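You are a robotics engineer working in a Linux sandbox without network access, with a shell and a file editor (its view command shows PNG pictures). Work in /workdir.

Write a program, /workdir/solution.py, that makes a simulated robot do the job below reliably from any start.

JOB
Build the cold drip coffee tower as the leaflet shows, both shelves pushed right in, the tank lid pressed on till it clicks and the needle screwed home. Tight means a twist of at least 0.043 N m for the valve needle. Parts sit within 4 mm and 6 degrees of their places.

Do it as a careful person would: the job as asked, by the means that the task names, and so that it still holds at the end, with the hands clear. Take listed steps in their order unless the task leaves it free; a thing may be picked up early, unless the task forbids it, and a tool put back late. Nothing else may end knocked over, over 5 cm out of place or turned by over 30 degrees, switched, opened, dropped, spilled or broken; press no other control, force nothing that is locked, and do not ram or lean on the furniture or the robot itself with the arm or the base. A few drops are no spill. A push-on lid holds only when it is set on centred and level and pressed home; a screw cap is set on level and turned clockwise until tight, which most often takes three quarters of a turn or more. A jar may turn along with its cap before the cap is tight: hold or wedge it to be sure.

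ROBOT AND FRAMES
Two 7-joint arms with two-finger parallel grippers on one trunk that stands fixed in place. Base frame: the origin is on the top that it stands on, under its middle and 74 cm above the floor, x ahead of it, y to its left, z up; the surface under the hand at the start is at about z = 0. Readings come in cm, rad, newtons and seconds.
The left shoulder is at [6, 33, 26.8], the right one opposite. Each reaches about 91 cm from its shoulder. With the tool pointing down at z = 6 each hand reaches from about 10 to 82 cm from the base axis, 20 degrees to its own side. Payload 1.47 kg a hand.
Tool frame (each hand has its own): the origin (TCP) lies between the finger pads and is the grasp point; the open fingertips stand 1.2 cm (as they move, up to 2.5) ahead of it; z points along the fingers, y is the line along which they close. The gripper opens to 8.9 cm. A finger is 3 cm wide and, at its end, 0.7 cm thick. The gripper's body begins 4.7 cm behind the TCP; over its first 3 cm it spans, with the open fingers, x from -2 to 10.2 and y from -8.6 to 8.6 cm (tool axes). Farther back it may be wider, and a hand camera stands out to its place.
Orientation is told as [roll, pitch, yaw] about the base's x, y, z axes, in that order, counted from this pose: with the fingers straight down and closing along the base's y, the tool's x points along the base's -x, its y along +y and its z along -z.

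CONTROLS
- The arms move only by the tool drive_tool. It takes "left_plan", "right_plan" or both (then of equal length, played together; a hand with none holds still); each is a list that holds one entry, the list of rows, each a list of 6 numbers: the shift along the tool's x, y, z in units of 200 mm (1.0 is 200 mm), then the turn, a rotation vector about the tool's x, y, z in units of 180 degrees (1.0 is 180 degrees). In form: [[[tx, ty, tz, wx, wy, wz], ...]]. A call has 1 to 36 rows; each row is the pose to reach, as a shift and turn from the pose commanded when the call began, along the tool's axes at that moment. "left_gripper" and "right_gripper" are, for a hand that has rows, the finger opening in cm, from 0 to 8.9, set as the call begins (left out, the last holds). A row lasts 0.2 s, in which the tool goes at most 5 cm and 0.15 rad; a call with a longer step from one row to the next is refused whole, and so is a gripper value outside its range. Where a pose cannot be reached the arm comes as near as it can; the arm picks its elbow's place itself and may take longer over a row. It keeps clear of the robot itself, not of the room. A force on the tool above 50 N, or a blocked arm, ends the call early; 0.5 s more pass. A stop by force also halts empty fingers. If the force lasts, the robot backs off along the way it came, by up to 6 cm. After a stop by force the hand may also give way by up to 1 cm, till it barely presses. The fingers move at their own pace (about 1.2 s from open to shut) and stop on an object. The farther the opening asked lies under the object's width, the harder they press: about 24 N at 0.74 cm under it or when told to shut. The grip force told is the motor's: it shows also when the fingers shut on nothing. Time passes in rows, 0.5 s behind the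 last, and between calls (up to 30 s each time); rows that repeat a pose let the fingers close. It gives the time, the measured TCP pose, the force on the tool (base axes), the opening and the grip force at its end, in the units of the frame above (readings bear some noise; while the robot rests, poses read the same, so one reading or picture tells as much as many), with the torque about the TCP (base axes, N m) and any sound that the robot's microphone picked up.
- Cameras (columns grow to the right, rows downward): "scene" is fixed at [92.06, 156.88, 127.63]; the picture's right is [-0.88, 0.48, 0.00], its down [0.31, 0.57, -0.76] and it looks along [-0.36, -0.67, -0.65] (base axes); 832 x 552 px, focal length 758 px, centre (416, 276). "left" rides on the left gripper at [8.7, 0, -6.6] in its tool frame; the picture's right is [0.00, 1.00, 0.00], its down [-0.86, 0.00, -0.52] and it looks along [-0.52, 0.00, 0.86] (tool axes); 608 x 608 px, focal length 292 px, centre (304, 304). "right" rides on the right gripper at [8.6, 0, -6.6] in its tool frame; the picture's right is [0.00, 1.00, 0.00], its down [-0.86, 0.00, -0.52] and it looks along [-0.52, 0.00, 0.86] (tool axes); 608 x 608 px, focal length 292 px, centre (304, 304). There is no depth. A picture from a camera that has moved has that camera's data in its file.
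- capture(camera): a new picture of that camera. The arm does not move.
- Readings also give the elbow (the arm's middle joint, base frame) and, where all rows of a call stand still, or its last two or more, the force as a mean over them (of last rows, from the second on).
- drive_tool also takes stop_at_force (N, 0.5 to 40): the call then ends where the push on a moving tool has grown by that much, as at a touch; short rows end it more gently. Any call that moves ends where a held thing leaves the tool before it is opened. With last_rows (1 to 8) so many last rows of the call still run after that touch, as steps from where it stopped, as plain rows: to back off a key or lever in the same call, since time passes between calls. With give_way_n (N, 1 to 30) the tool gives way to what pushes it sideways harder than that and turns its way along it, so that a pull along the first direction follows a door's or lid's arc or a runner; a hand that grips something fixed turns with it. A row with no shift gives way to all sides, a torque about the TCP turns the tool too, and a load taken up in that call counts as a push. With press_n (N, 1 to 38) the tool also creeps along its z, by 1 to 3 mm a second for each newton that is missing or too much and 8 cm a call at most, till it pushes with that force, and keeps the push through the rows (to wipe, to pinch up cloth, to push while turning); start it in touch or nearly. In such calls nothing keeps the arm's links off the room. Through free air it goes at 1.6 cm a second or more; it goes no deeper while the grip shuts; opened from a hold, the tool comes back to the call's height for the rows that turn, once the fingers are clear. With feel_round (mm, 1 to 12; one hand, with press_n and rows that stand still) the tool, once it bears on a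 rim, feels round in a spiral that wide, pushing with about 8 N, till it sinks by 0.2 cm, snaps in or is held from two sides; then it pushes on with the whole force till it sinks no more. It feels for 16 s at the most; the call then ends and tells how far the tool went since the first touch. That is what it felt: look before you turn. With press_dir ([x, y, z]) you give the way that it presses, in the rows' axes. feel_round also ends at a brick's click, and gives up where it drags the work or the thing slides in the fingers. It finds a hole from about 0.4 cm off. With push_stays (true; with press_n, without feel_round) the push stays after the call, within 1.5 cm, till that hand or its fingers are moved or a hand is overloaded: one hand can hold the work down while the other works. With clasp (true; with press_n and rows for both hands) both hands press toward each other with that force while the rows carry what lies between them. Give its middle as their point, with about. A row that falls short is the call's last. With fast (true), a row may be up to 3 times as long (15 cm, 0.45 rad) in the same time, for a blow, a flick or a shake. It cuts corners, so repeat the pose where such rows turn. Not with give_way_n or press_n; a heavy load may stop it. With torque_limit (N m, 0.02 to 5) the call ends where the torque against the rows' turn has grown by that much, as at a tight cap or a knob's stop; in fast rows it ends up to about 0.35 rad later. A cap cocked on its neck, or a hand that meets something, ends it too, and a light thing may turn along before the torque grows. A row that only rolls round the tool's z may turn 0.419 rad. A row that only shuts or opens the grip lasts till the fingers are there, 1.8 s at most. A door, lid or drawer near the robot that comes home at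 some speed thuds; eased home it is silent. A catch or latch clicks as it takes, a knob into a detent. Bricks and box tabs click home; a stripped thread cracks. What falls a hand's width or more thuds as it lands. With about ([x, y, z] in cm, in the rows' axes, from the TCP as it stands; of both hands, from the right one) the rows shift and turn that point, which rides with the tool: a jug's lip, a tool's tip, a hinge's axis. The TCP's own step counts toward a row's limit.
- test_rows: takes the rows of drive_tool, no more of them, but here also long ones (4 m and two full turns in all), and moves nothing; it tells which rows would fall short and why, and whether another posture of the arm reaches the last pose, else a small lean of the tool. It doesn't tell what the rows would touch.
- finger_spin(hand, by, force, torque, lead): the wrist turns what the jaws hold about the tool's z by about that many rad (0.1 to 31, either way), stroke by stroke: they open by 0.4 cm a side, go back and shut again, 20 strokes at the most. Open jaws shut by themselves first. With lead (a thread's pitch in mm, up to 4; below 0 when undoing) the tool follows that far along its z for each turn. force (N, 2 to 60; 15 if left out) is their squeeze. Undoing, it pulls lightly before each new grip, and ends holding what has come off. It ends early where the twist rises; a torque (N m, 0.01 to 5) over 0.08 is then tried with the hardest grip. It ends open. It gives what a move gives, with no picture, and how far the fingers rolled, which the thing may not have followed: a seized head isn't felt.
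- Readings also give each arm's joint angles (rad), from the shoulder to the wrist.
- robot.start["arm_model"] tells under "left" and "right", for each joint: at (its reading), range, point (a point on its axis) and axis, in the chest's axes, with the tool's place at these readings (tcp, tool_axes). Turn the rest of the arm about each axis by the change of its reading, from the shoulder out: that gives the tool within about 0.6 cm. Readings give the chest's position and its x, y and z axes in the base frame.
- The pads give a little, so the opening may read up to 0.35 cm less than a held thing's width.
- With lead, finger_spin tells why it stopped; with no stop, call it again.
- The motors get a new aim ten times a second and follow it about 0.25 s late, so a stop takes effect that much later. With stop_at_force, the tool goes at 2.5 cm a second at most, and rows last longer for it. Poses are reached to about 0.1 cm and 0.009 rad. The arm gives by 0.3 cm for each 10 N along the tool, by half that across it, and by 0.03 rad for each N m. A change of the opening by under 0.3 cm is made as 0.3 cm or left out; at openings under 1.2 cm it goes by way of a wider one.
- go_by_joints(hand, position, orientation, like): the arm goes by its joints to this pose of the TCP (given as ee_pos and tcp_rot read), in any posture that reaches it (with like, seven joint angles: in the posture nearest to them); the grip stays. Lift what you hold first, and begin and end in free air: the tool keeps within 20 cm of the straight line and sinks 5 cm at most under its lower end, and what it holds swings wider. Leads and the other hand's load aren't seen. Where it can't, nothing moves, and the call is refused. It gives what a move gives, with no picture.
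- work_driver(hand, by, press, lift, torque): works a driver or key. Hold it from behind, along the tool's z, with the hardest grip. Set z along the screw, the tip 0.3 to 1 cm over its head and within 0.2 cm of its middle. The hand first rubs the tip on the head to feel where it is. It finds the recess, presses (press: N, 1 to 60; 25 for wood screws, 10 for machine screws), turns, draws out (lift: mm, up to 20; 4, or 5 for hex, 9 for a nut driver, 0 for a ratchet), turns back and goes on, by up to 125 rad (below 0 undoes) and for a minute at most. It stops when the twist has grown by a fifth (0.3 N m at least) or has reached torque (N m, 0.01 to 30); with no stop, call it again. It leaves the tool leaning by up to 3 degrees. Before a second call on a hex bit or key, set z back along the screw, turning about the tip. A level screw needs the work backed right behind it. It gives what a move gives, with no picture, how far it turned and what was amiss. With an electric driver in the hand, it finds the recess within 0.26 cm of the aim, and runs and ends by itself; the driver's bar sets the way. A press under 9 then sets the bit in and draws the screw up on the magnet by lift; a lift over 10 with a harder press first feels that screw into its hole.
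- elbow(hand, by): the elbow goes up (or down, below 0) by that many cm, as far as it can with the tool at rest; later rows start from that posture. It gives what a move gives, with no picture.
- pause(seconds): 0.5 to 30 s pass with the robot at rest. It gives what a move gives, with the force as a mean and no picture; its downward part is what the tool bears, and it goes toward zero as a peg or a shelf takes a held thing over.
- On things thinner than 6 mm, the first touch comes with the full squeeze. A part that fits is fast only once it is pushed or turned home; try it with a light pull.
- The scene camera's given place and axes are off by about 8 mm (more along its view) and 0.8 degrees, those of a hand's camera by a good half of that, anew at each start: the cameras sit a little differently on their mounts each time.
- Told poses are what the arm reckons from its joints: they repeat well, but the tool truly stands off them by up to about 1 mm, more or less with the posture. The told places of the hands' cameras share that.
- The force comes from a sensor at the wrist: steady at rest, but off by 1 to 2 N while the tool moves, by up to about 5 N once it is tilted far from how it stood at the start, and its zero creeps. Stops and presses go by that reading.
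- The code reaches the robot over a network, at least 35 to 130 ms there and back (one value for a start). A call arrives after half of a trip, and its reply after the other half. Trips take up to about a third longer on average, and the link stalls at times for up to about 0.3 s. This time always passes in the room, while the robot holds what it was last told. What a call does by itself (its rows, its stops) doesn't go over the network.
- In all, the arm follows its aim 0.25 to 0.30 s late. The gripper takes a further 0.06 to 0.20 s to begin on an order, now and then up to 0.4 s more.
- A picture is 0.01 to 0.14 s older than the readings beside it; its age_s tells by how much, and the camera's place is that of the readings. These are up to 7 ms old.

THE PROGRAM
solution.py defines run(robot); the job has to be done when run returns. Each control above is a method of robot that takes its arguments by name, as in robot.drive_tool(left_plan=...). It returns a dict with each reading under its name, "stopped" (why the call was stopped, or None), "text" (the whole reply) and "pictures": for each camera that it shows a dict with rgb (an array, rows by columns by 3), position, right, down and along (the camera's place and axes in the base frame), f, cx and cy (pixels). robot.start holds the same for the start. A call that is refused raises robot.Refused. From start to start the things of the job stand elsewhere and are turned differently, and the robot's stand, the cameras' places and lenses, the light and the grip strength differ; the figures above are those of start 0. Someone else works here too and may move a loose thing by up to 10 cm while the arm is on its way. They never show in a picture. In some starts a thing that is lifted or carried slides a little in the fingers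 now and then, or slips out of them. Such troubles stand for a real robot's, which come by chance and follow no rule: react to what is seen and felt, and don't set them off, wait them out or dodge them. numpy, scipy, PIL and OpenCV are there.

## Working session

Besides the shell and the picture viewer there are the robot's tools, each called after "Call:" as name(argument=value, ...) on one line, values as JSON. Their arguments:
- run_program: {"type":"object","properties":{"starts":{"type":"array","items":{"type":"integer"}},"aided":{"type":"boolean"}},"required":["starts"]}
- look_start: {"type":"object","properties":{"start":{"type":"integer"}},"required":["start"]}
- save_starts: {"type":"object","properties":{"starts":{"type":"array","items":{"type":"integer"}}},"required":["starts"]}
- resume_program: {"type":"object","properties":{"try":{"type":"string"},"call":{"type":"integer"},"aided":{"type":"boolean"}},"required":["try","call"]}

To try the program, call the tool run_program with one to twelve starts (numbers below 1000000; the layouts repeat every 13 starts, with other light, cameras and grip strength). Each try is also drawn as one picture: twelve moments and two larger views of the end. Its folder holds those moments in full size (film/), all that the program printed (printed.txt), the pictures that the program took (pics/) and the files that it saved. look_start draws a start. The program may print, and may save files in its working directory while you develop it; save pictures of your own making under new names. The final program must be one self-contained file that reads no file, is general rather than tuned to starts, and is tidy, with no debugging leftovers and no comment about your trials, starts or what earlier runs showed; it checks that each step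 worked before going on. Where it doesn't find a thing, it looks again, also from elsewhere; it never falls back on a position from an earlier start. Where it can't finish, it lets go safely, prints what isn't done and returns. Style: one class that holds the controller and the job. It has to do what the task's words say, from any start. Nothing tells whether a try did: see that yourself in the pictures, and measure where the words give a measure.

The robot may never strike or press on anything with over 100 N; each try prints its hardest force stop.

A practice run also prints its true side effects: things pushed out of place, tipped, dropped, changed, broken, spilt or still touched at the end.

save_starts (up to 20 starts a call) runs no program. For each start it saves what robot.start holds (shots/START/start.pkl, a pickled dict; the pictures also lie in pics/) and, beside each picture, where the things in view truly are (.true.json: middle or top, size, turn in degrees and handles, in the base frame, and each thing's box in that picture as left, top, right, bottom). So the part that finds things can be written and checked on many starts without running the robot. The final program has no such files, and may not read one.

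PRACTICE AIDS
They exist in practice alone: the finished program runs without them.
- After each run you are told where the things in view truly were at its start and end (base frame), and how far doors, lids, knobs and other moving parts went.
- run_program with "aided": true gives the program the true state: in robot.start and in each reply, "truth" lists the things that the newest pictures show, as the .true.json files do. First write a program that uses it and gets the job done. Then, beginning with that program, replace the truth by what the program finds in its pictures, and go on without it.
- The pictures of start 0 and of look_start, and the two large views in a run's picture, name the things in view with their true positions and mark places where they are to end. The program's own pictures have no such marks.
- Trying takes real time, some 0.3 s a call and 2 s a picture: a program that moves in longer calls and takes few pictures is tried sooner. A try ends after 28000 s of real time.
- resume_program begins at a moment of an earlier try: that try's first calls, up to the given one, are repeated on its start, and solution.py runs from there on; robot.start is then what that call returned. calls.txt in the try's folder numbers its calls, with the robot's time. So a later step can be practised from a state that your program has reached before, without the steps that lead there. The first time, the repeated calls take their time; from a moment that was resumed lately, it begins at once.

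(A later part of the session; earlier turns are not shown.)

```bash
cd /workdir; ls; wc -l dev/*.py; cat dev/core.py
```

```text
dev
dev_old1
pics
runs
shots
solution.py
start0
    26 dev/cal.py
   413 dev/core.py
    63 dev/dbg.py
    73 dev/exp.py
    70 dev/fake.py
    78 dev/fitdev.py
     5 dev/full.py
   567 dev/job.py
   105 dev/lib.py
    14 dev/mont.py
    36 dev/offline.py
    11 dev/ortho.py
    38 dev/ov.py
   348 dev/see.py
  1847 total
import numpy as np
from scipy.spatial import ConvexHull
from scipy.spatial.transform import Rotation

UP = np.array([0.0, 0.0, 1.0])
TOOL_DOWN = np.diag([-1.0, 1.0, -1.0])
HANDS = ("left", "right")
FULL_OPEN = 8.9
JOINT_BOUNDS = np.array([(-3.0, -1.2, -2.0, 0.3, -3.2, -1.7, -3.2), (3.0, 1.9, 2.0, 3.2, 3.2, 3.0, 3.2)])

MAST = np.array([(0, 0, 3, 6.0), (0, 0, 10, 5.0), (-9, 0, 11, 3.5)]
                + [(-1 - 19 * t, 0, 12 + 76 * t, 3.0) for t in np.linspace(0, 1.2, 20)])


def unit(v):
    v = np.asarray(v, float)
    return v / np.linalg.norm(v, axis=-1, keepdims=True)


def heading(angle):
    return np.array([np.cos(angle), np.sin(angle), 0.0])


def frame(position=(0, 0, 0), rotation=np.eye(3)):
    pose = np.eye(4)
    pose[:3, :3], pose[:3, 3] = rotation, position
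    return pose


def spin(axis, angle):
    return Rotation.from_euler(axis, angle).as_matrix()


def standing(position, yaw=0.0):
    return frame(position, spin("z", yaw))


def tool_pose(position, yaw, lean=0.0):
    """Fingers down, the camera toward yaw + pi; a positive lean lifts the camera's side."""
    return frame(position, spin("z", yaw) @ spin("y", lean) @ TOOL_DOWN)


def shifted(pose, offset):
    return frame(offset) @ pose


def apply(pose, points):
    return np.asarray(points, float) @ pose[:3, :3].T + pose[:3, 3]


def yaw_of(pose):
    return np.arctan2(pose[1, 0], pose[0, 0])


def tip_length(opening):
    """How far the fingertips stand ahead of the TCP."""
    return np.sqrt(5.5 ** 2 - (opening / 2 - 0.9) ** 2) - 3.0


def hand_balls(opening):
    """Spheres (x, y, z, radius) that cover the hand, in the tool frame."""
    half, tip = opening / 2, tip_length(opening)
    side = [(x, half + 0.45, tip - 0.6, 0.6) for x in (-0.95, 0, 0.95)]
    side += [(x, half + 0.75, tip - z, 0.85) for x in (-0.7, 0.7) for z in (1.8, 3.2, 4.6)]
    side += [(0, half + 2.5, tip - 6, 1.2), (0, 4.5 + 0.72 * half, -4.7 - 0.4 * half, 1.2),
             (0, 3, -6.8, 2.5), (0, 2.1, -10, 3.1)]
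    middle = [(0, 0, -6.8, 2.5), (0, 0, -13.5, 4.4), (9.1, 0, -7.7, 2.0),
              (6.6, 0, -9.6, 0.9), (4.9, 0, -10.7, 0.9), (-4.2, 0.7, -9.4, 1.5), (-4.2, -0.7, -9.4, 1.5), (-4.2, 0, -11.2, 1.9)]
    return np.array(side + [(x, -y, z, r) for x, y, z, r in side] + middle)


def solid(pose, centre, half, radius=0.0):
    """A box with half sizes `half`, widened by `radius` in its x-y plane."""
    return np.r_[apply(pose, centre), np.linalg.inv(pose[:3, :3]).T.ravel(), half, radius]


def distance_to(solids, points):
    """Signed distance from each point to the nearest solid."""
    points = np.asarray(points)
    nearest = np.full(points.shape[:-1], 1e3)
    for s in solids:
        d = np.abs((points - s[:3]) @ s[3:12].reshape(3, 3)) - s[12:15]
        flat = (np.hypot(np.maximum(d[..., 0], 0), np.maximum(d[..., 1], 0))
                + np.minimum(np.maximum(d[..., 0], d[..., 1]), 0) - s[15])
        nearest = np.minimum(nearest, np.hypot(np.maximum(flat, 0), np.maximum(d[..., 2], 0))
                             + np.minimum(np.maximum(flat, d[..., 2]), 0))
    return nearest


def ball_gap(a, b):
    """Least gap between two sets of spheres, for each posture."""
    d = np.linalg.norm(a[..., :, None, :3] - b[..., None, :, :3], axis=-1)
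    return (d - a[..., :, None, 3] - b[..., None, :, 3]).min(axis=(-1, -2))


class Core:
    def __init__(self, robot):
        self.robot = robot
        self.state = dict(robot.start)
        self.rng = np.random.default_rng(0)
        self.chains = {hand: self.read_chain(hand) for hand in HANDS}
        self.aims = {hand: self.measured(hand) for hand in HANDS}
        self.hand = "left"
        self.things = {}
        self.astray = {}
        self.held = None
        self.load = np.zeros((0, 4))
        self.room = None

    # ---- readings ----

    def call(self, control, **arguments):
        try:
            reply = getattr(self.robot, control)(**arguments)
        except self.robot.Refused as refusal:
            raise RuntimeError(f"the robot refused a move: {refusal}") from refusal
        self.state.update(reply)
        if reply.get("stopped"):
            self.aims[self.hand] = self.measured()
            if self.held and "left the tool" in reply["stopped"]:
                self.lose()
        return reply

    def lose(self):
        """Notes that the held thing is gone, and where to look for it."""
        self.astray[self.held] = self.measured()[:3, 3] * [1, 1, 0]
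        self.held, self.load = None, np.zeros((0, 4))
        raise RuntimeError("it slipped out of the fingers")

    def reading(self, name, hand=None):
        return np.array(self.state[f"{hand or self.hand}_{name}"], float)

    def measured(self, hand=None):
        turn = Rotation.from_euler("xyz", self.reading("tcp_rot", hand)).as_matrix()
        return frame(self.reading("ee_pos", hand), turn @ TOOL_DOWN)

    @property
    def aim(self):
        return self.aims[self.hand]

    # ---- kinematics ----

    def read_chain(self, hand):
        model = self.state["arm_model"][hand]
        chest = frame(self.state["chest position"], np.transpose(self.state["chest axes"]))
        axes = unit(model["axis"]) @ chest[:3, :3].T
        tool = frame(model["tcp"], Rotation.from_matrix(np.transpose(model["tool_axes"])).as_matrix())
        low, high = np.clip(np.transpose(model["range"]), *JOINT_BOUNDS)
        return dict(at=np.array(model["at"]), low=low, high=high, axes=axes, tool=chest @ tool,
                    points=apply(chest, model["point"]), side=np.sign(axes[0, 2]),
                    cross=np.cross(np.eye(3), axes[:, None]))

    def forward(self, q, hand=None):
        """Tool poses, joint points and joint axes for an array of postures."""
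        chain = self.chains[hand or self.hand]
        change = (np.atleast_2d(q) - chain["at"])[..., None, None]
        cross = chain["cross"]
        turns = np.eye(3) + np.sin(change) * cross + (1 - np.cos(change)) * (cross @ cross)
        pose = np.tile(np.eye(4), (len(turns), 1, 1))
        points, axes = np.zeros((2, len(turns), 7, 3))
        for j in range(7):
            points[:, j] = pose[:, :3, :3] @ chain["points"][j] + pose[:, :3, 3]
            axes[:, j] = pose[:, :3, :3] @ chain["axes"][j]
            pose[:, :3, :3] = pose[:, :3, :3] @ turns[:, j]
            pose[:, :3, 3] = points[:, j] - pose[:, :3, :3] @ chain["points"][j]
        return pose @ chain["tool"], points, axes

    def inverse(self, goals, q, rounds):
        """Moves each posture by least joint motion to its goal; tells which got there."""
        chain = self.chains[self.hand]
        q = np.array(q, float)
        for _ in range(rounds):
            poses, points, axes = self.forward(q)
            turn = Rotation.from_matrix(goals[:, :3, :3] @ poses[:, :3, :3].transpose(0, 2, 1))
            error = np.c_[(goals[:, :3, 3] - poses[:, :3, 3]) / 25, turn.as_rotvec()]
            levers = np.cross(axes, poses[:, None, :3, 3] - points) / 25
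            jacobian = np.concatenate([levers, axes], axis=2)
            normal = jacobian.transpose(0, 2, 1) @ jacobian + 1e-3 * np.eye(6)
            step = (jacobian @ np.linalg.solve(normal, error[..., None]))[..., 0]
            q += step / np.maximum(1, np.abs(step).max(axis=1, keepdims=True) / 0.4)
            q[:, 4::2] = (q[:, 4::2] + np.pi) % (2 * np.pi) - np.pi
            q[:, :4] = np.clip(q[:, :4], chain["low"][:4], chain["high"][:4])
        inside = np.all((q > chain["low"] + 0.07) & (q < chain["high"] - 0.07), axis=1)
        return q, inside & (np.linalg.norm(error, axis=1) < 4e-3)

    def arm_balls(self, q, hand=None):
        """Tool poses, and spheres over the arm: seven up to the upper arm, the elbow, the rest."""
        poses, p, a = self.forward(q, hand)
        side = self.chains[hand or self.hand]["side"]
        shoulder, upper, elbow, wrist = p[:, 0], p[:, 2] - p[:, 0], p[:, 3], p[:, 4]
        fore, back = -side * a[:, 4], -poses[:, :3, 2]
        balls = [(shoulder - 22 * UP, 5.8), (shoulder - 15 * UP, 5.2), (shoulder - 8 * UP, 5.2),
                 (shoulder, 5.4), (shoulder + 7.5 * side * a[:, 1], 5.4),
                 (shoulder + 0.27 * upper + 6 * side * a[:, 1], 5.4),
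                 (shoulder + 0.5 * upper + side * a[:, 1], 5.4), (shoulder + 0.75 * upper, 5.2),
                 (elbow, 5.4), (elbow - 6.5 * side * a[:, 3], 5.4),
                 (wrist + 28 * fore - 4 * side * a[:, 3], 5.4), (wrist + 21 * fore, 5.0),
                 (wrist + 14 * fore, 5.0), (wrist + 7 * fore - 4 * side * a[:, 5], 4.5),
                 (wrist - 5 * side * a[:, 5], 4.8), (wrist + side * a[:, 5], 4.6),
                 (poses[:, :3, 3] + 24.5 * back, 5.0), (poses[:, :3, 3] + 18.5 * back, 4.2)]
        return poses, np.stack([np.c_[c, np.full(len(c), r)] for c, r in balls], axis=1)

    # ---- keeping clear ----

    def obstacles(self, without=()):
        return [s for name, pose in self.things.items() if name not in without
                for s in self.solids_of(name, pose)]

    def carried_balls(self, poses, opening):
        local = np.vstack([hand_balls(opening), self.load])
        centres = local[:, :3] @ poses[:, :3, :3].transpose(0, 2, 1) + poses[:, None, :3, 3]
        return np.concatenate([centres, np.broadcast_to(local[:, 3:], centres.shape[:2] + (1,))], axis=2)

    def hand_gap(self, poses, opening, near=()):
        """Gap between the hand with its load and all things but those that it works on."""
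        balls = self.carried_balls(poses, opening)
        return (distance_to(self.obstacles(near), balls[..., :3]) - balls[..., 3]).min(axis=1)

    def arm_gap(self, q, opening):
        """Gap between the arm and the things, the table, the walls and the rest of the robot."""
        other = HANDS[self.hand == "left"]
        other_pose, other_arm = self.arm_balls(self.reading("joint angles", other), other)
        other_hand = hand_balls(FULL_OPEN)
        fixed = np.vstack([MAST, other_arm[0], np.c_[apply(other_pose[0], other_hand[:, :3]), other_hand[:, 3]]])
        poses, arm = self.arm_balls(q)
        outer = np.concatenate([arm[:, 12:], self.carried_balls(poses, opening)], axis=1)
        links = arm[:, 6:]
        gaps = [(distance_to(self.obstacles(), arm[:, 4:, :3]) - arm[:, 4:, 3]).min(axis=1) - 0.5,
                (links[..., 2] - links[..., 3]).min(axis=1) - 1,
                ball_gap(links, fixed) - 1, ball_gap(outer, fixed) - 1, ball_gap(outer, arm[:, :8])]
        if self.room is not None:
            beyond = [(balls[..., :2] @ self.room[:, :2].T + self.room[:, 2]).max(axis=(1, 2)) for balls in (arm[:, 7:12], outer)]
            gaps += [2 - beyond[0], 11 - beyond[1]]
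        self.why = np.array(gaps)
        return np.min(gaps, axis=0)

    def mark_room(self):
        """The walls are unseen, so the elbows keep to the hull of places that are surely free."""
        spots = [chain["points"][0] + 11 * heading(a) for chain in self.chains.values()
                 for a in np.arange(12) * np.pi / 6]
        spots += [s[:3] + corner * s[12:15] @ s[3:12].reshape(3, 3).T for s in self.obstacles()
                  for corner in np.array([(1, 1, 0), (1, -1, 0), (-1, 1, 0), (-1, -1, 0)])]
        spots += [self.robot.start[f"{hand}_ee_pos"] for hand in HANDS] + [(36, 38, 0), (36, -38, 0)]
        self.room = ConvexHull(np.array(spots)[:, :2]).equations

    def choose(self, routes, opening, near=(), costs=0.0, least=0.3):
        """Picks the best of some routes of tool poses; gives its index and first posture."""
        routes = np.array(routes)
        gaps = self.hand_gap(routes.reshape(-1, 4, 4), opening, near).reshape(routes.shape[:2]).min(axis=1)
        costs = costs + np.maximum(0, 2.5 - gaps) ** 2
        order = [i for i in np.argsort(costs) if gaps[i] > least]
        if not order:
            raise RuntimeError("there is no room for the hand")
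        index, q = np.zeros(0, int), np.zeros((0, 7))
        for attempt in range(7):
            fresh = self.rng.choice(order[:12 * (attempt + 1)], 300 - len(index))
            index, q = np.r_[index, fresh], np.r_[q, self.guesses(routes[fresh, 0])]
            q, cost = self.postures(routes[index], q, opening)
            cost += costs[index]
            ranked = np.argsort(cost)
            best = ranked[0]
            if cost[best] < (2.5, 4, 6, 12, 12, 12, 50)[attempt] + costs[order[0]]:
                return index[best], q[best]
            kept = np.tile(ranked[:15], 10)
            index, q = index[kept], q[kept] + 0.3 * self.rng.normal(size=(150, 7)) * (np.arange(150) >= 15)[:, None]
        raise RuntimeError("no free posture reaches there")

    def guesses(self, poses):
        """Random postures, some with the wrist turned over, from which to seek these poses."""
        chain = self.chains[self.hand]
        toward = poses[:, :2, 3] - chain["points"][0, :2]
        spread = self.rng.choice([0.15, 0.5, 1.0], (len(poses), 1)) * [1, 0.5, 1.2, 0.3, 1.4, 0.5, 0]
        q = [0, 0.1, 0, 1.8, 0, 1.2, 0] + spread * self.rng.normal(size=(len(poses), 7))
        q[:, 0] += chain["side"] * np.arctan2(toward[:, 1], toward[:, 0])
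        q[1::4, 4:6] = self.rng.uniform((-3, -1), (3, 0), (len(q[1::4]), 2))
        q[::10] = self.reading("joint angles")
        return q

    def postures(self, routes, guesses, opening):
        """The posture near each guess at which its route begins, and the cost of going on from there."""
        chain, now = self.chains[self.hand], self.reading("joint angles")
        first, good = self.inverse(routes[:, 0], guesses, 30)
        q, cost = first.copy(), np.where(good, 0.0, 1e4)
        for poses in routes.transpose(1, 0, 2, 3):
            alive = np.flatnonzero(cost < 1e4)
            if not len(alive):
                break
            moved, good = self.inverse(poses[alive], q[alive], 6)
            good &= np.abs(moved - q[alive]).max(axis=1) < 1.0
            gap = self.arm_gap(moved, opening)
            slack = np.minimum(moved - chain["low"], chain["high"] - moved).min(axis=1)
            strain = (0.4 * np.maximum(0, 3.5 - gap) ** 2 + 100 * (gap < 0.8) + 8 * np.maximum(0, 0.4 - slack)
                      + 4 * np.maximum(0, 1.0 - moved[:, 3]) + 0.5 * np.abs(moved[:, [2, 4]]).sum(axis=1)
                      + 4 * np.maximum(0, 0.35 - np.abs(moved[:, 5])) + 4 * (moved[:, 5] < 0))
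            cost[alive] = np.where(good, np.maximum(cost[alive], strain), 1e4)
            q[alive] = moved
        return first, cost + 0.15 * np.abs(first - now).sum(axis=1) + (8 if self.held else 2) * (first[:, 5] * now[5] < 0)

    def gaps_along(self, a, b):
        """Tool poses and gaps along the straight way between two postures."""
        q = np.linspace(a, b, int(np.abs(b - a).max() / 0.04) + 2)
        opening = float(self.reading("opening"))
        poses = self.forward(q)[0]
        balls = self.carried_balls(poses, opening)
        return q, poses, np.min([self.arm_gap(q, opening) + 1, self.hand_gap(poses, opening),
                                 (balls[..., 2] - balls[..., 3]).min(axis=1) - 5.5], axis=0)

    def find_way(self, start, goal, sway):
        """Postures with free straight ways between them, on which the tool tilts by `sway` at most."""
        ends = [min(2.5, 0.8 * self.gaps_along(q, q)[2][0]) for q in (start, goal)]
        ups = self.forward([start, goal])[0][:, 2, :3]
        sway += np.arccos(min(1, ups[0] @ ups[1])) / 2

        def reach(a, b):
            """How far the straight way from a to b is free."""
            q, poses, gaps = self.gaps_along(a, b)
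            need = np.min([np.full(len(q), 2.5)] + [end + 5 * np.abs(q - at).max(axis=1)
                                                   for end, at in zip(ends, (start, goal))], axis=0)
            free = (gaps >= np.where(need > 0, need, need - 1)) & ((poses[:, 2, :3] @ ups.T).max(axis=1) > np.cos(sway))
            return b if free.all() else q[max(0, free.argmin() - 2)]

        def grow(tree, target):
            way = min(tree, key=lambda w: np.abs(w[-1] - target).sum())
            new = reach(way[-1], target)
            if np.abs(new - way[-1]).max() > 0.1 or new is target:
                tree.append(way + [new])
                return tree[-1]
            return None

        if reach(start, goal) is goal:
            return [start, goal]
        trees, spread = ([[start]], [[goal]]), np.linspace(0.15, 1.1, 1200)[:, None]
        targets = start + (goal - start) * np.clip(self.rng.uniform(-0.3, 1.3, (len(spread), 1)), 0, 1)
        poses = self.forward(targets)[0]
        level = Rotation.from_rotvec(np.cross(poses[:, :3, :3] @ unit(ups.sum(axis=0)), UP))
        poses[::2, :3, :3] = (level.as_matrix() @ poses[:, :3, :3])[::2]
        poses[:, :3, 3] += spread * (self.rng.normal(size=(len(spread), 3)) * [16, 16, 10] + 10 * UP)
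        targets, good = self.inverse(poses, targets + 0.6 * spread * self.rng.normal(size=targets.shape), 12)
        for attempt, target in enumerate(targets[good & (self.arm_gap(targets, FULL_OPEN) > 1.5)]):
            mine = grow(trees[attempt % 2], target)
            theirs = mine and grow(trees[1 - attempt % 2], mine[-1])
            if theirs and theirs[-1] is mine[-1]:
                way = theirs + mine[-2::-1] if attempt % 2 else mine + theirs[-2::-1]
                short = [0]
                while short[-1] < len(way) - 1:
                    short.append(next(j for j in range(len(way) - 1, short[-1], -1)
                                      if j == short[-1] + 1 or reach(way[short[-1]], way[j]) is way[j]))
                return [way[j] for j in short]
        return None

    # ---- moving ----

    def travel(self, way):
        """Goes through some postures by the joints, in legs that keep near their straight lines."""
        legs = list(zip(way, way[1:]))
        while legs:
            a, b = legs.pop(0)
            poses = self.forward(np.linspace(a, b, 15))[0]
            path = poses[:, :3, 3]
            stray = path - np.linspace(path[0], path[-1], 15)
            if np.linalg.norm(stray, axis=1).max() > 12 or path[:, 2].min() < path[[0, -1], 2].min() - 3:
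                legs[:0] = [(a, (a + b) / 2), ((a + b) / 2, b)]
                continue
            angles = Rotation.from_matrix(poses[-1, :3, :3] @ TOOL_DOWN).as_euler("xyz")
            reply = self.call("go_by_joints", hand=self.hand, position=path[-1].tolist(),
                              orientation=angles.tolist(), like=b.tolist())
            if reply["stopped"]:
                raise RuntimeError(f"the arm was stopped on its way: {reply['stopped']}")
            self.aims[self.hand] = poses[-1]

    def go(self, routes, opening, near=(), costs=0.0, least=0.3):
        """Goes round all known things to the first pose of the best route; gives that route's index."""
        costs = costs + np.zeros(len(routes))
        for sway in (0.3, 0.5, 1.9, 1.9):
            index, posture = self.choose(routes, opening, near, costs, least)
            now = self.reading("joint angles")
            way = self.find_way(now, posture, 1.9 if now[5] * posture[5] < 0 else sway + 0.6 * (not self.held))
            if way:
                self.travel(way)
                return index
            costs[index] += 3
        raise RuntimeError("no free way leads there")

    def line(self, goal, step=3.0, opening=None, hold=0, **limits):
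        """Drives the tool straight to a pose; tells whether one of the limits stopped it on the way."""
        while True:
            start = self.aim
            change = np.linalg.inv(start) @ goal
            shift, turn = change[:3, 3], Rotation.from_matrix(change[:3, :3]).as_rotvec()
            count = int(max(np.linalg.norm(shift) / step, np.linalg.norm(turn) / min(0.12, step / 10))) + 1
            parts = np.minimum(np.arange(1, min(count + hold, 36) + 1) / count, 1)
            rows = np.outer(parts, np.r_[shift / 20, turn / np.pi])
            arguments = {f"{self.hand}_plan": [rows.tolist()], **limits}
            if opening is not None:
                arguments[f"{self.hand}_gripper"] = float(opening)
            reply = self.call("drive_tool", **arguments)
            stopped, done = reply["stopped"] or "", parts[-1]
            if "left the tool" in stopped:
                continue
            if "short by" in reply["text"] or stopped and not limits:
                self.aims[self.hand] = self.measured()
                raise RuntimeError(f"the tool fell short of its pose {stopped}")
            if stopped:
                if "on the row's line" not in stopped or not shift.any():
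                    return True
                done = (np.linalg.inv(start) @ self.measured())[:3, 3] @ shift / (shift @ shift)
            self.aims[self.hand] = start @ frame(shift * done, Rotation.from_rotvec(turn * done).as_matrix())
            if stopped or done == 1:
                return bool(stopped)

    def grip(self, opening):
        self.line(self.aim, opening=opening)
        return float(self.reading("opening"))
```

```bash
cd /workdir; cat dev/see.py; cat dev/dbg.py; cat dev/full.py
```

```text
from functools import lru_cache

import cv2
from core import *

# Colours against the table top: log brightness, log red/green, log blue/green, and their spreads.
COLOURS = {
    "table": (-0.08, 0.0, 0.0, 0.19, 0.018, 0.02),
    "glass": (0.05, -0.055, 0.0, 0.22, 0.02, 0.025),
    "white": (0.5, 0.01, 0.0, 0.15, 0.03, 0.035),
    "paper": (0.35, 0.045, -0.07, 0.22, 0.02, 0.03),
    "slate": (-0.5, -0.018, 0.045, 0.16, 0.018, 0.022),
    "rubber": (-0.9, 0.02, 0.05, 0.28, 0.022, 0.028),
    "coffee": (-1.0, 0.11, -0.02, 0.3, 0.035, 0.035),
    "teal": (-0.2, -0.52, 0.03, 0.35, 0.16, 0.05),
    "blue": (-0.2, -0.23, 0.22, 0.3, 0.07, 0.07),
    "gold": (-0.15, 0.18, -0.78, 0.5, 0.13, 0.22),
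    "brown": (-0.5, 0.22, -0.14, 0.25, 0.04, 0.05),
    "wood": (-0.15, 0.26, -0.37, 0.4, 0.045, 0.085),
}
LABELS = {name: i for i, name in enumerate([*COLOURS, "other", "hidden"])}
LABELS["coffee"] = LABELS["rubber"]


def disc(radius, bottom, top, x=0.0):
    return (x, 0, bottom, top, radius, radius, radius)


SOCKET = disc(0.8, 3.2, 4.5, 5.5)
# Each shape: its colour, its slabs and its holes, as x, y, bottom, top, half sizes, corner radius.
SHAPES = {
    "base": ("slate", [(0, 0, 0, 2.6, 8.49, 5.99, 0.8)],
             [disc(3.0, 1, 2.6), (-5.2, 0, 1, 2.6, 0.65, 2.05, 0), (5.2, 0, 1, 2.6, 0.65, 2.05, 0)]),
    "block": ("wood", [(0, 0, 0, 2.3, 8.5, 4, 0.8), SOCKET], []),
    "upright": ("wood", [(0, 0, 1.7, 24.5, 0.6, 3, 0.05), (0, 0, 0, 1.7, 0.6, 2, 0.05)], []),
    "shelf": ("wood", [(0, 0, 0, 1, 7.59, 2.99, 0.5), (0, -4.2, 0, 1, 1.39, 1.99, 0.5)],
              [disc(2.06, -1, 1), (-5.2, 2.4, -1, 1, 0.65, 1.6, 0), (5.2, 2.4, -1, 1, 0.65, 1.6, 0)]),
    "carafe": ("glass", [disc(2.88, 0, 7.2)], [disc(2.68, 1, 7.2)]),
    "ring": ("white", [disc(2.88, 0.8, 1.7), disc(2.52, 0, 0.8)], [disc(2.05, 1, 1.7)]),
    "collar": ("rubber", [disc(2.59, 0.8, 1.8), disc(1.98, 0, 0.8)], [disc(1.65, 0, 1.8)]),
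    "glass": ("glass", [disc(2.48, 1.6, 6.1), disc(1.52, 0, 1.6)], [disc(2.28, 2, 6.1)]),
    "basket": ("coffee", [disc(2.67, 3, 4), disc(2.13, 0, 3)], [disc(1.88, 3, 4)]),
    "plate": ("teal", [disc(2.4, 0.6, 0.9), disc(1.75, 0, 0.6), disc(0.65, 0.9, 2.4)], []),
    "nozzle": ("gold", [disc(2.59, 1.15, 2.3), disc(1.98, 0, 1.15)], [disc(1.65, 1, 2.3)]),
    "tank": ("blue", [disc(2.88, 1.1, 7.1), disc(1.52, 0, 1.1)], [disc(2.68, 2, 7.1)]),
    "lid": ("brown", [disc(2.89, 0.7, 1.6), disc(2.55, 0, 0.7)], [disc(0.4, 0, 1.6)]),
    "needle": ("gold", [disc(1.18, 7, 8.5), disc(0.25, 0.5, 7)], []),
    "leaflet": ("paper", [(0, 0, -0.3, 0, 21, 16.3, 0.05)], []),
}
RACK_SLOTS = (0.0, -5.5)
SHAPES["rack"] = ("wood", SHAPES["block"][1] + [(x, 0, 2.3, 25.1, 0.6, 3, 0.05) for x in RACK_SLOTS], [])
CLEAR = ("carafe", "glass", "tank")
AT_REST = {"needle": frame((7.67, 0, 0.21), spin("y", -1.43)), "leaflet": frame((0, 0, 13.25), spin("x", 0.942))}
CAMERA = frame((8.65, 0, -6.57), spin("y", -0.543) @ spin("z", np.pi / 2))
ON_TABLE = np.array([1.0, 1.0, 0, 0, 0, 0.1])


def kind_of(name):
    return name.split()[-1]


def apart(a, b):
    return np.linalg.norm(a[:2, 3] - b[:2, 3])


def nudge(change):
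    return frame(change[:3], Rotation.from_rotvec(change[3:]).as_matrix())


def solids(slabs, pose=np.eye(4)):
    return [solid(pose, (x, y, (low + high) / 2), (half_x - r, half_y - r, (high - low) / 2), r)
            for x, y, low, high, half_x, half_y, r in slabs]


@lru_cache(None)
def outline(slab, spacing):
    """Points round a slab's footprint, and their outward normals."""
    def steps(length):
        count = round(length / spacing)
        return (np.arange(count) + 0.5) / max(count, 1)

    x, y, _, _, half_x, half_y, radius = slab
    inner, rows = np.array([half_x - radius, half_y - radius, 0]), []
    for k, signs in enumerate([(1, 1, 0), (-1, 1, 0), (-1, -1, 0), (1, -1, 0)]):
        corner, side = inner * signs + (x, y, 0), 2 * inner[k % 2]
        rows += [(corner, heading((k + t) * np.pi / 2)) for t in steps(radius * np.pi / 2)]
        rows += [(corner + t * side * heading((k + 2) * np.pi / 2), heading((k + 1) * np.pi / 2)) for t in steps(side)]
    centres, normals = np.reshape(rows, (-1, 2, 3)).transpose(1, 0, 2)
    return centres + radius * normals, normals


def in_material(kind, points):
    _, slabs, holes = SHAPES[kind]
    return (distance_to(solids(slabs), points) < 0) & (distance_to(solids(holes), points) > 0)


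@lru_cache(None)
def rims(kind):
    """Points and tangents of a shape's level edges."""
    _, slabs, holes = SHAPES[kind]
    edges = []
    for slab, level, outward in ([(s, k, 1) for s in slabs for k in (2, 3)] + [(h, 3, -1) for h in holes]):
        points, normals = outline(slab, {"leaflet": 1.0, "upright": 0.12}.get(kind, 0.25))
        points, out, away = points + slab[level] * UP, 0.05 * outward * normals, 0.05 * UP * (2 * level - 5)
        sharp = in_material(kind, points - out - away) & ~in_material(kind, points + out - away)
        sharp &= ~in_material(kind, points - out + away)
        edges.append(np.c_[points, np.cross(UP, normals)][sharp])
    return np.vstack(edges)


def edges_from(kind, eye):
    """A shape's level edges and its upright outlines, as seen from a point in its own frame."""
    edges = [rims(kind)]
    for slab in SHAPES[kind][1]:
        points = outline(slab, 0.04)[0]
        bearing = np.angle(((points - eye) @ [1, 1j, 0]) / ((points.mean(axis=0) - eye) @ [1, 1j, 0]))
        if np.ptp(bearing) < 3:
            edges += [[np.r_[points[i] + z * UP, UP]] for i in (bearing.argmin(), bearing.argmax())
                      for z in np.arange(slab[2] + 0.25, slab[3] - 0.2, 0.3)]
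    return np.vstack(edges)


@lru_cache(None)
def probes(kind):
    """Points where a shape at rest shows its colours, those colours, and points just clear of it."""
    colour, slabs, holes = SHAPES[kind]
    if kind == "basket":
        slabs, holes = [disc(1.8, 3.7, 4)], []
    elif kind in ("ring", "collar", "plate", "nozzle", "lid"):
        slabs = slabs[:1]
    pick, inside, colours, around = np.random.default_rng(0).choice, [], [], []
    for slab in slabs:
        size, height = max(slab[4:6]), slab[3] - slab[2]
        points, normals = outline(slab, size / 5)
        inset = size if slab == SOCKET or size < 0.3 else min(0.15 * size, 0.8, *slab[4:6])
        within = np.vstack([points - inset * normals + z * UP
                            for z in np.linspace(slab[3] - 0.1, slab[2] + 0.1, int(height / 1.2) + 1)])
        within = within[(distance_to(solids(holes), within) > 0) | (kind in CLEAR)]
        inside += list(pick(within, 48 // len(slabs)))
        colours += [LABELS["gold" if slab == SOCKET else colour]] * (48 // len(slabs))
        if slab != SOCKET and height < 10:
            clear = points + (0.6 + 0.4 * height) * normals + (slab[2] + height / 2) * UP
            around += list(clear[distance_to(solids(slabs), clear) > 0.5])
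    rest = AT_REST.get(kind, np.eye(4))
    return apply(rest, inside), np.array(colours), apply(rest, pick(around, min(32, len(around)), replace=False))


def label_colours(rgb):
    logs = np.log(cv2.GaussianBlur(rgb.astype(np.float32), (0, 0), 1.0) + 8)
    tint = np.dstack([logs.mean(axis=2), logs[..., 0] - logs[..., 1], logs[..., 2] - logs[..., 1]])
    table, spread = np.array([4.9, 0.01, -0.05], np.float32), np.array([0.45, 0.15, 0.15])
    for shrink in (1, 0.5, 0.2):
        grey = np.all(np.abs(tint[:450:4, ::4] - table) < spread * [1, shrink, shrink], axis=2)
        table = np.median(tint[:450:4, ::4][grey], axis=0) if grey.any() else table
    tint -= table
    coarse = tint[::4, ::4]
    grey = np.all(np.abs(coarse) < [0.45, 0.025, 0.025], axis=2).astype(np.float32)
    light = cv2.GaussianBlur(grey * coarse[..., 0], (0, 0), 8) / (cv2.GaussianBlur(grey, (0, 0), 8) + 0.05)
    tint[..., 0] -= cv2.resize(light, rgb.shape[1::-1])
    costs = [cv2.transform(((tint - c[:3]) / c[3:]) ** 2, np.full((1, 3), 0.5)) + np.log(c[3:].prod())
             for c in np.array(list(COLOURS.values()), np.float32)]
    nearest = np.argmin(costs + [np.full(rgb.shape[:2], 2.0, np.float32)], axis=0)
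    labels = np.array(list(LABELS.values()), np.uint8)[nearest]
    paper = cv2.morphologyEx((labels == LABELS["paper"]).astype(np.uint8), cv2.MORPH_OPEN, np.ones((3, 3)))
    paper = cv2.morphologyEx(paper, cv2.MORPH_CLOSE, np.ones((9, 9)))
    sheets = cv2.findContours(paper, cv2.RETR_EXTERNAL, cv2.CHAIN_APPROX_SIMPLE)[0]
    return cv2.drawContours(labels, [s for s in sheets if cv2.contourArea(s) > 3000], -1, LABELS["paper"], -1)


def find_edges(image, pixels, normals, reach):
    """The distance to the clearest edge across each pixel, and that edge's contrast."""
    steps = np.arange(-reach - 1, reach + 1.01, 0.25)
    profile = 0
    for aside in (-1, 0, 1):
        spots = (pixels + aside * normals[:, ::-1] * [-1, 1])[:, None] + steps[:, None] * normals[:, None]
        profile = profile + cv2.remap(image, spots.astype(np.float32), None, cv2.INTER_CUBIC) / 3
    contrast = np.linalg.norm(profile[:, 4:] - profile[:, :-4], axis=2)
    before, here, after = contrast[:, :-2], contrast[:, 1:-1], contrast[:, 2:]
    merit = (here >= after) * (here > before) * np.sqrt(here) * np.exp(-(steps[3:-3] / reach) ** 2 / 2)
    best = np.arange(len(pixels)), merit.argmax(axis=1)
    before, here, after, found = before[best], here[best], after[best], merit[best] > 0
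    between = 0.125 * (before - after) / np.minimum(before - 2 * here + after, -1e-6)
    return (steps[3:-3][best[1]] + between) * found, here * found


class See(Core):
    def __init__(self, robot):
        super().__init__(robot)
        self.mounts = {hand: CAMERA for hand in HANDS}
        self.hold = None

    def solids_of(self, name, pose):
        return solids(SHAPES[kind_of(name)][1], pose)

    # ---- seeing ----

    def look(self):
        picture = self.call("capture", camera=self.hand)["pictures"][self.hand]
        rgb = np.ascontiguousarray(picture["rgb"])
        lab = cv2.cvtColor(rgb.astype(np.float32) / 255, cv2.COLOR_RGB2Lab)
        view = dict(hand=self.hand, tool=self.measured(), f=picture["f"], lab=cv2.GaussianBlur(lab, (0, 0), 0.7),
                    centre=np.array([picture["cx"], picture["cy"]]) - 0.5, labels=label_colours(rgb))
        hand = hand_balls(float(self.reading("opening")))
        hand = np.c_[apply(view["tool"], hand[:, :3]), hand[:, 3]]
        arms = [self.arm_balls(self.reading("joint angles", h), h)[1][0, :12 if h == self.hand else None] for h in HANDS]
        groups = [hand[first + np.array(part)] for first in (0, 13) for part in (range(9), (5, 8, 9), (9, 10), (10, 11))]
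        round_ball, camera = unit(np.random.default_rng(0).normal(size=(150, 3))), self.camera(view)
        covers = [(0.0, balls) for balls in groups]
        covers += [(np.linalg.norm(ball[:3] - camera[:3, 3]), ball[None]) for ball in np.vstack([MAST, *arms])]
        sight = view["sight"] = np.full(rgb.shape[:2], np.inf, np.float32)
        for distance, balls in sorted(covers, key=lambda cover: -cover[0]):
            points = (balls[:, None, :3] + balls[:, None, 3:] * round_ball).reshape(-1, 3)
            points = points[(points - camera[:3, 3]) @ camera[:3, 2] > 1]
            if len(points):
                cv2.fillConvexPoly(sight, cv2.convexHull(self.project(view, points).astype(np.int32)), distance)
        sight[int(view["centre"][1] + 0.78 * view["f"]):] = sight[:3] = sight[:, :3] = sight[:, -3:] = 0
        view["labels"][sight < np.inf] = LABELS["hidden"]
        return view

    def camera(self, view):
        return view["tool"] @ self.mounts[view["hand"]]

    def project(self, view, points, camera=None):
        camera = self.camera(view) if camera is None else camera
        local = (points - camera[:3, 3]) @ camera[:3, :3]
        return local[..., :2] / np.maximum(local[..., 2:], 0.01) * view["f"] + view["centre"]

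    def sample(self, view, layer, points):
        pixels = np.clip(self.project(view, points) + 0.5, 0, np.array(view[layer].shape[::-1]) - 1).astype(int)
        return view[layer][pixels[..., 1], pixels[..., 0]]

    def visible_edges(self, view, name, pose):
        """Those edges of a thing, in its own frame, that nothing hides from the camera."""
        eye = self.camera(view)[:3, 3]
        edges = edges_from(kind_of(name), apply(np.linalg.inv(pose), eye))
        points = apply(pose, edges[:, :3])
        in_sight = self.sample(view, "sight", points) > np.linalg.norm(points - eye, axis=1)
        edges, points = edges[in_sight], points[in_sight]
        depths = np.r_[0.2, 0.4, np.arange(0.8, 32, 0.8)]
        rays = points[:, None] + np.minimum(depths, np.linalg.norm(eye - points, axis=1)[:, None])[..., None] \
            * unit(eye - points)[:, None]
        things = {other: at for other, at in self.things.items() if other not in CLEAR and apart(at, pose) < 35}
        if self.held:
            things[self.held] = view["tool"] @ self.hold
        screens = [s for other, at in {**things, name: pose}.items() for s in self.solids_of(other, at)]
        return edges[np.all(distance_to(screens, rays) > -0.03, axis=1)]

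    def fit(self, views, name, pose, slack, reach=0.5, pivot=None, mount_slack=np.zeros(6)):
        """Moves a pose, and if asked the camera's mount, till the thing's edges lie on those seen.

        Gives the pose, the mount and the share of the edges that were found.
        """
        pivot = standing(pose[:3, 3], yaw_of(pose)) if pivot is None else pivot
        slack, change = np.r_[slack, mount_slack], np.zeros(12)
        free = np.flatnonzero(slack)

        def moved(change):
            return pivot @ nudge(change[:6]) @ np.linalg.inv(pivot) @ pose

        def pixels(view, points, change):
            return self.project(view, apply(moved(change), points), self.camera(view) @ nudge(change[6:]))

        for stage, share in enumerate((1, 0.7, 0.5, 0.35, 0.2, 0.1, 0, 0)):
            if stage % 3 == 0:
                visible = [(view, self.visible_edges(view, name, moved(change))) for view in views]
                visible = [(view, edges) for view, edges in visible if len(edges) > 8]
            if not visible:
                return pose, self.mounts[self.hand], 0.0
            rows = []
            for view, edges in visible:
                at = pixels(view, edges[:, :3], change)
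                normals = unit(pixels(view, edges[:, :3] + 0.01 * edges[:, 3:], change) - at)[:, ::-1] * [-1, 1]
                distance = np.linalg.norm(apply(moved(change), edges[:, :3]) - self.camera(view)[:3, 3], axis=1)
                width = 1.5 + share * reach * view["f"] / np.median(distance)
                offsets, contrast = find_edges(view["lab"], at, normals, width)
                slopes = [((pixels(view, edges[:, :3], change + 1e-4 * np.eye(12)[j]) - at) * normals).sum(axis=1) / 1e-4
                          for j in free]
                rows.append(np.c_[offsets, contrast, np.full(len(at), width), np.transpose(slopes)])
            rows = np.vstack(rows)
            (offsets, contrast, width), slopes, step = rows[:, :3].T, rows[:, 3:], np.zeros(len(free))
            for _ in range(6):
                miss = offsets - slopes @ step
                weights = contrast ** 2 / (contrast ** 2 + 2) / (1 + (3 * miss / width) ** 2) ** 1.5 / width ** 2
                step = np.linalg.solve(slopes.T @ (slopes * weights[:, None]) + np.diag(slack[free] ** -2.0),
                                       slopes.T @ (weights * offsets) - change[free] / slack[free] ** 2)
            change[free] += step
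        found = np.mean((np.abs(miss) < 0.9) & (contrast > 1.2))
        return moved(change), self.mounts[self.hand] @ nudge(change[6:]), found

    def colour_match(self, views, kind, places):
        """How well a thing at rest at each place (x, y, yaw) suits the colours in each view."""
        inside, colours, around = probes(kind)
        local = np.vstack([inside, around])
        flat = (places[:, :2] @ [1, 1j])[:, None] + np.exp(1j * places[:, 2:]) * (local @ [1, 1j, 0])
        points = np.dstack([flat.real, flat.imag, np.broadcast_to(local[:, 2], flat.shape)])
        own, matches = LABELS[SHAPES[kind][0]], []
        for view in views:
            on, off = np.split(self.sample(view, "labels", points), [len(inside)], axis=1)
            hits = (on == colours) + 0.6 * (kind == "needle") * (on == LABELS["wood"])
            filled = hits.sum(axis=1) / (0.7 * (on != LABELS["hidden"]).sum(axis=1) + 0.3 * len(inside))
            matches.append(filled * ((off == LABELS["table"]).mean(axis=1) + 2 * (off != own).mean(axis=1)) / 3)
        return np.array(matches)

    def search(self, views, name, near=None, radius=13.0):
        """The pose and the merit of the likeliest place for a thing on the table."""
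        kind = kind_of(name)
        (inside, colours, _), turned = probes(kind), kind in ("base", "block", "rack", "shelf", "needle", "leaflet")
        others = [s for s in self.obstacles([name]) if s[2] - s[14] < 1.5]

        def allowed(places):
            centres = np.c_[places[:, :2], np.ones(len(places))]
            within = np.linalg.norm(centres[:, :2] - ((30, 0) if near is None else near[:2]), axis=1)
            return places[(within < (95 if near is None else radius)) & (distance_to(others, centres) > (1 if turned else 2.5))]

        places, seed = [np.zeros((0, 3))], colours.min()
        for view in views:
            pixels = np.argwhere(view["labels"] == seed)[:, ::-1]
            if len(pixels):
                count, camera = (12000 if turned else 2500) * (1 if near is None else 2), self.camera(view)
                rays = np.c_[(self.rng.choice(pixels, count) - view["centre"]) / view["f"], np.ones(count)]
                rays, probe = rays @ camera[:3, :3].T, self.rng.choice(inside[colours == seed], count)
                hits = camera[:3, 3] + rays * ((probe[:, 2] - camera[2, 3]) / np.minimum(rays[:, 2], -0.01))[:, None]
                yaws = self.rng.uniform(-np.pi, np.pi, count) * turned
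                flat = hits @ [1, 1j, 0] - np.exp(1j * yaws) * (probe @ [1, 1j, 0])
                seeds = allowed(np.c_[flat.real, flat.imag, yaws])
                places.append(seeds[np.argsort(-self.colour_match([view], kind, seeds)[0])[:400]])
        places = np.vstack(places)
        if not len(places):
            return None, 0.0
        for spread, keep in ((1.0, 24), (0.5, 12), (0.25, 8), (0.12, 5), (0, 3)):
            ranked, places = places[np.argsort(-(self.colour_match(views, kind, places) ** 2).sum(axis=0))], []
            while len(ranked) and len(places) < keep:
                places.append(ranked[0])
                ranked = ranked[(np.linalg.norm(ranked[:, :2] - ranked[0, :2], axis=1) > 3)
                                | (np.cos(ranked[:, 2] - ranked[0, 2]) < 0.8)]
            if spread:
                jitter = self.rng.normal(size=(80, 1, 3)) * spread * [1, 1, 0.12 * turned]
                places = allowed((np.reshape(places, (-1, 3)) + jitter * (np.arange(80) > 0)[:, None, None]).reshape(-1, 3))
        best = None, 0.0
        for place in places:
            matches = self.colour_match(views, kind, place[None])[:, 0]
            chosen = [views[i] for i in np.argsort(-matches)[:3] if matches[i] > 0.7 * matches.max()]
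            pose = standing((*place[:2], 0), place[2])
            pose, _, found = self.fit(chosen, name, pose @ AT_REST.get(kind, np.eye(4)),
                                      ON_TABLE * [1, 1, 1, 1, 1, turned], 0.6, pose)
            if matches.max() * found > best[1]:
                best = pose, matches.max() * found
        return best
import pickle,time,os,glob,traceback
import job
from job import *
np.set_printoptions(precision=2,suppress=True,linewidth=200)
def fmt(a):
    if isinstance(a,np.ndarray) and a.shape==(4,4): return f"[{a[0,3]:.2f} {a[1,3]:.2f} {a[2,3]:.2f} y{np.degrees(yaw_of(a)):.1f} t{np.degrees(np.arccos(min(1,abs(a[2,2])))):.1f}]"
    if isinstance(a,(float,np.floating)): return f"{a:.2f}"
    return str(a)
class Dbg(Job):
    ncall=0; loud=False
    def __init__(s,robot):
        Job.__init__(s,robot); job.print=s.say
    def note(s,*a):
        t=' '.join([f"#{s.ncall}",*map(fmt,a)])
        open('log.txt','a').write(t+'\n')
        if s.loud: print(t)
    def say(s,*a):
        s.note(*a)
        if not s.loud: print(' '.join([f"#{s.ncall}",*map(fmt,a)])[:170])
    def call(s,control,**a):
        before=s.reading('joint angles'); n=s.state.get('time')
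        try: o=Job.call(s,control,**a)
        except RuntimeError as e:
            s.ncall+=1; s.say('CALL',control,str(e)[:150]); raise
        s.ncall+=1
        if control=='go_by_joints':
            q=s.reading('joint angles'); d=np.abs(s.arm_balls(q)[1]-s.arm_balls(np.array(a['like']))[1]).max()
            if o['stopped'] or d>5: s.note('GO off by',d,'from',before,'plan',np.array(a['like']),'got',q,o['stopped'])
        if control=='capture' and a['camera']!='scene':
            h=a['camera']; pic=dict(o['pictures'][h]); pic.update(truth=o.get('truth'),tool=s.measured(h),opening=float(s.reading('opening',h)),hand=h,q=s.reading('joint angles',h),things=dict(s.things),held=s.held,hold=s.hold,mount=s.mounts[h])
            pic['rgb']=cv2.imencode('.png',np.ascontiguousarray(pic['rgb']))[1]
            pickle.dump(pic,open(f'v{s.ncall:03d}.pkl','wb'))
        x=s.extra()
        if any(w in x for w in('leant','heard','50 N','above','blocked','left the','short by')): s.say('!!',control,x)
        return o
    def extra(s):
        x=[l[:160] for l in s.state['text'].split('\n') if not l.startswith(('time','left_','right_','chest','left joints','right joints','hardest'))]
        return ' / '.join(x).replace('the force on the tool changed by as much as was asked; the commanded pose now lies on the row','FORCE')
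    def sh(s,tag=''):
        h=s.hand; o=s.state
        s.say(f"{tag} p{o[h+'_ee_pos']} e{s.measured()[:3,3]-s.aim[:3,3]} F{o[h+'_ft_force']} T{o[h+'_torque']} w{o[h+'_opening']} g{o[h+'_gripper_force']} {s.extra()}")
    def ts(s,*ks):
        tr=s.state.get('truth') or []
        if tr: s.note('   TRUE',' | '.join(f"{t['name'].split()[-1]} {t['centre'][:2]} z{t['foot_top_z']} y{t['yaw']} t{t['tilt']}" for t in tr if t['name'].split()[-1] in ks))
    def check_hold(s,view):
        s.ts(kind_of(s.held)); Job.check_hold(s,view); s.note('   belief',s.measured()@s.hold)
    def check_seat(s,view,name,slack): s.ts(kind_of(name)); Job.check_seat(s,view,name,slack)
    def save(s,name):
        d={k:v for k,v in s.__dict__.items() if k not in('robot','state')}
        pickle.dump(d,open(f'st_{name.replace(" ","")}.pkl','wb')); s.note('SAVED',name,s.state['time'])
    def restore(s,run,name):
        s.__dict__.update(pickle.load(open(glob.glob(f'/workdir/runs/{run:03d}_*/st_{name.replace(" ","")}.pkl')[0],'rb')))
    def assemble(s,name): s.save(name); Job.assemble(s,name)
    def screw_needle(s): s.save('screw'); Job.screw_needle(s)
    def rest(s,name):
        for n in ORDER[ORDER.index(name):]:
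            s.assemble(n)
            if n=='lid': s.press_lid()
        s.screw_needle(); s.park()
    def attempt(s,f,*a):
        t=time.process_time()
        try: f(*a); s.say('DONE',f'cpu {time.process_time()-t:.0f}')
        except RuntimeError as e: s.say('GAVE UP',e,[x.name for x in traceback.extract_tb(e.__traceback__)[1:]])
import sys
sys.path.insert(0,'/workdir/dev')
from dbg import *
def run(robot):
    s=Dbg(robot); s.attempt(s.build)
```

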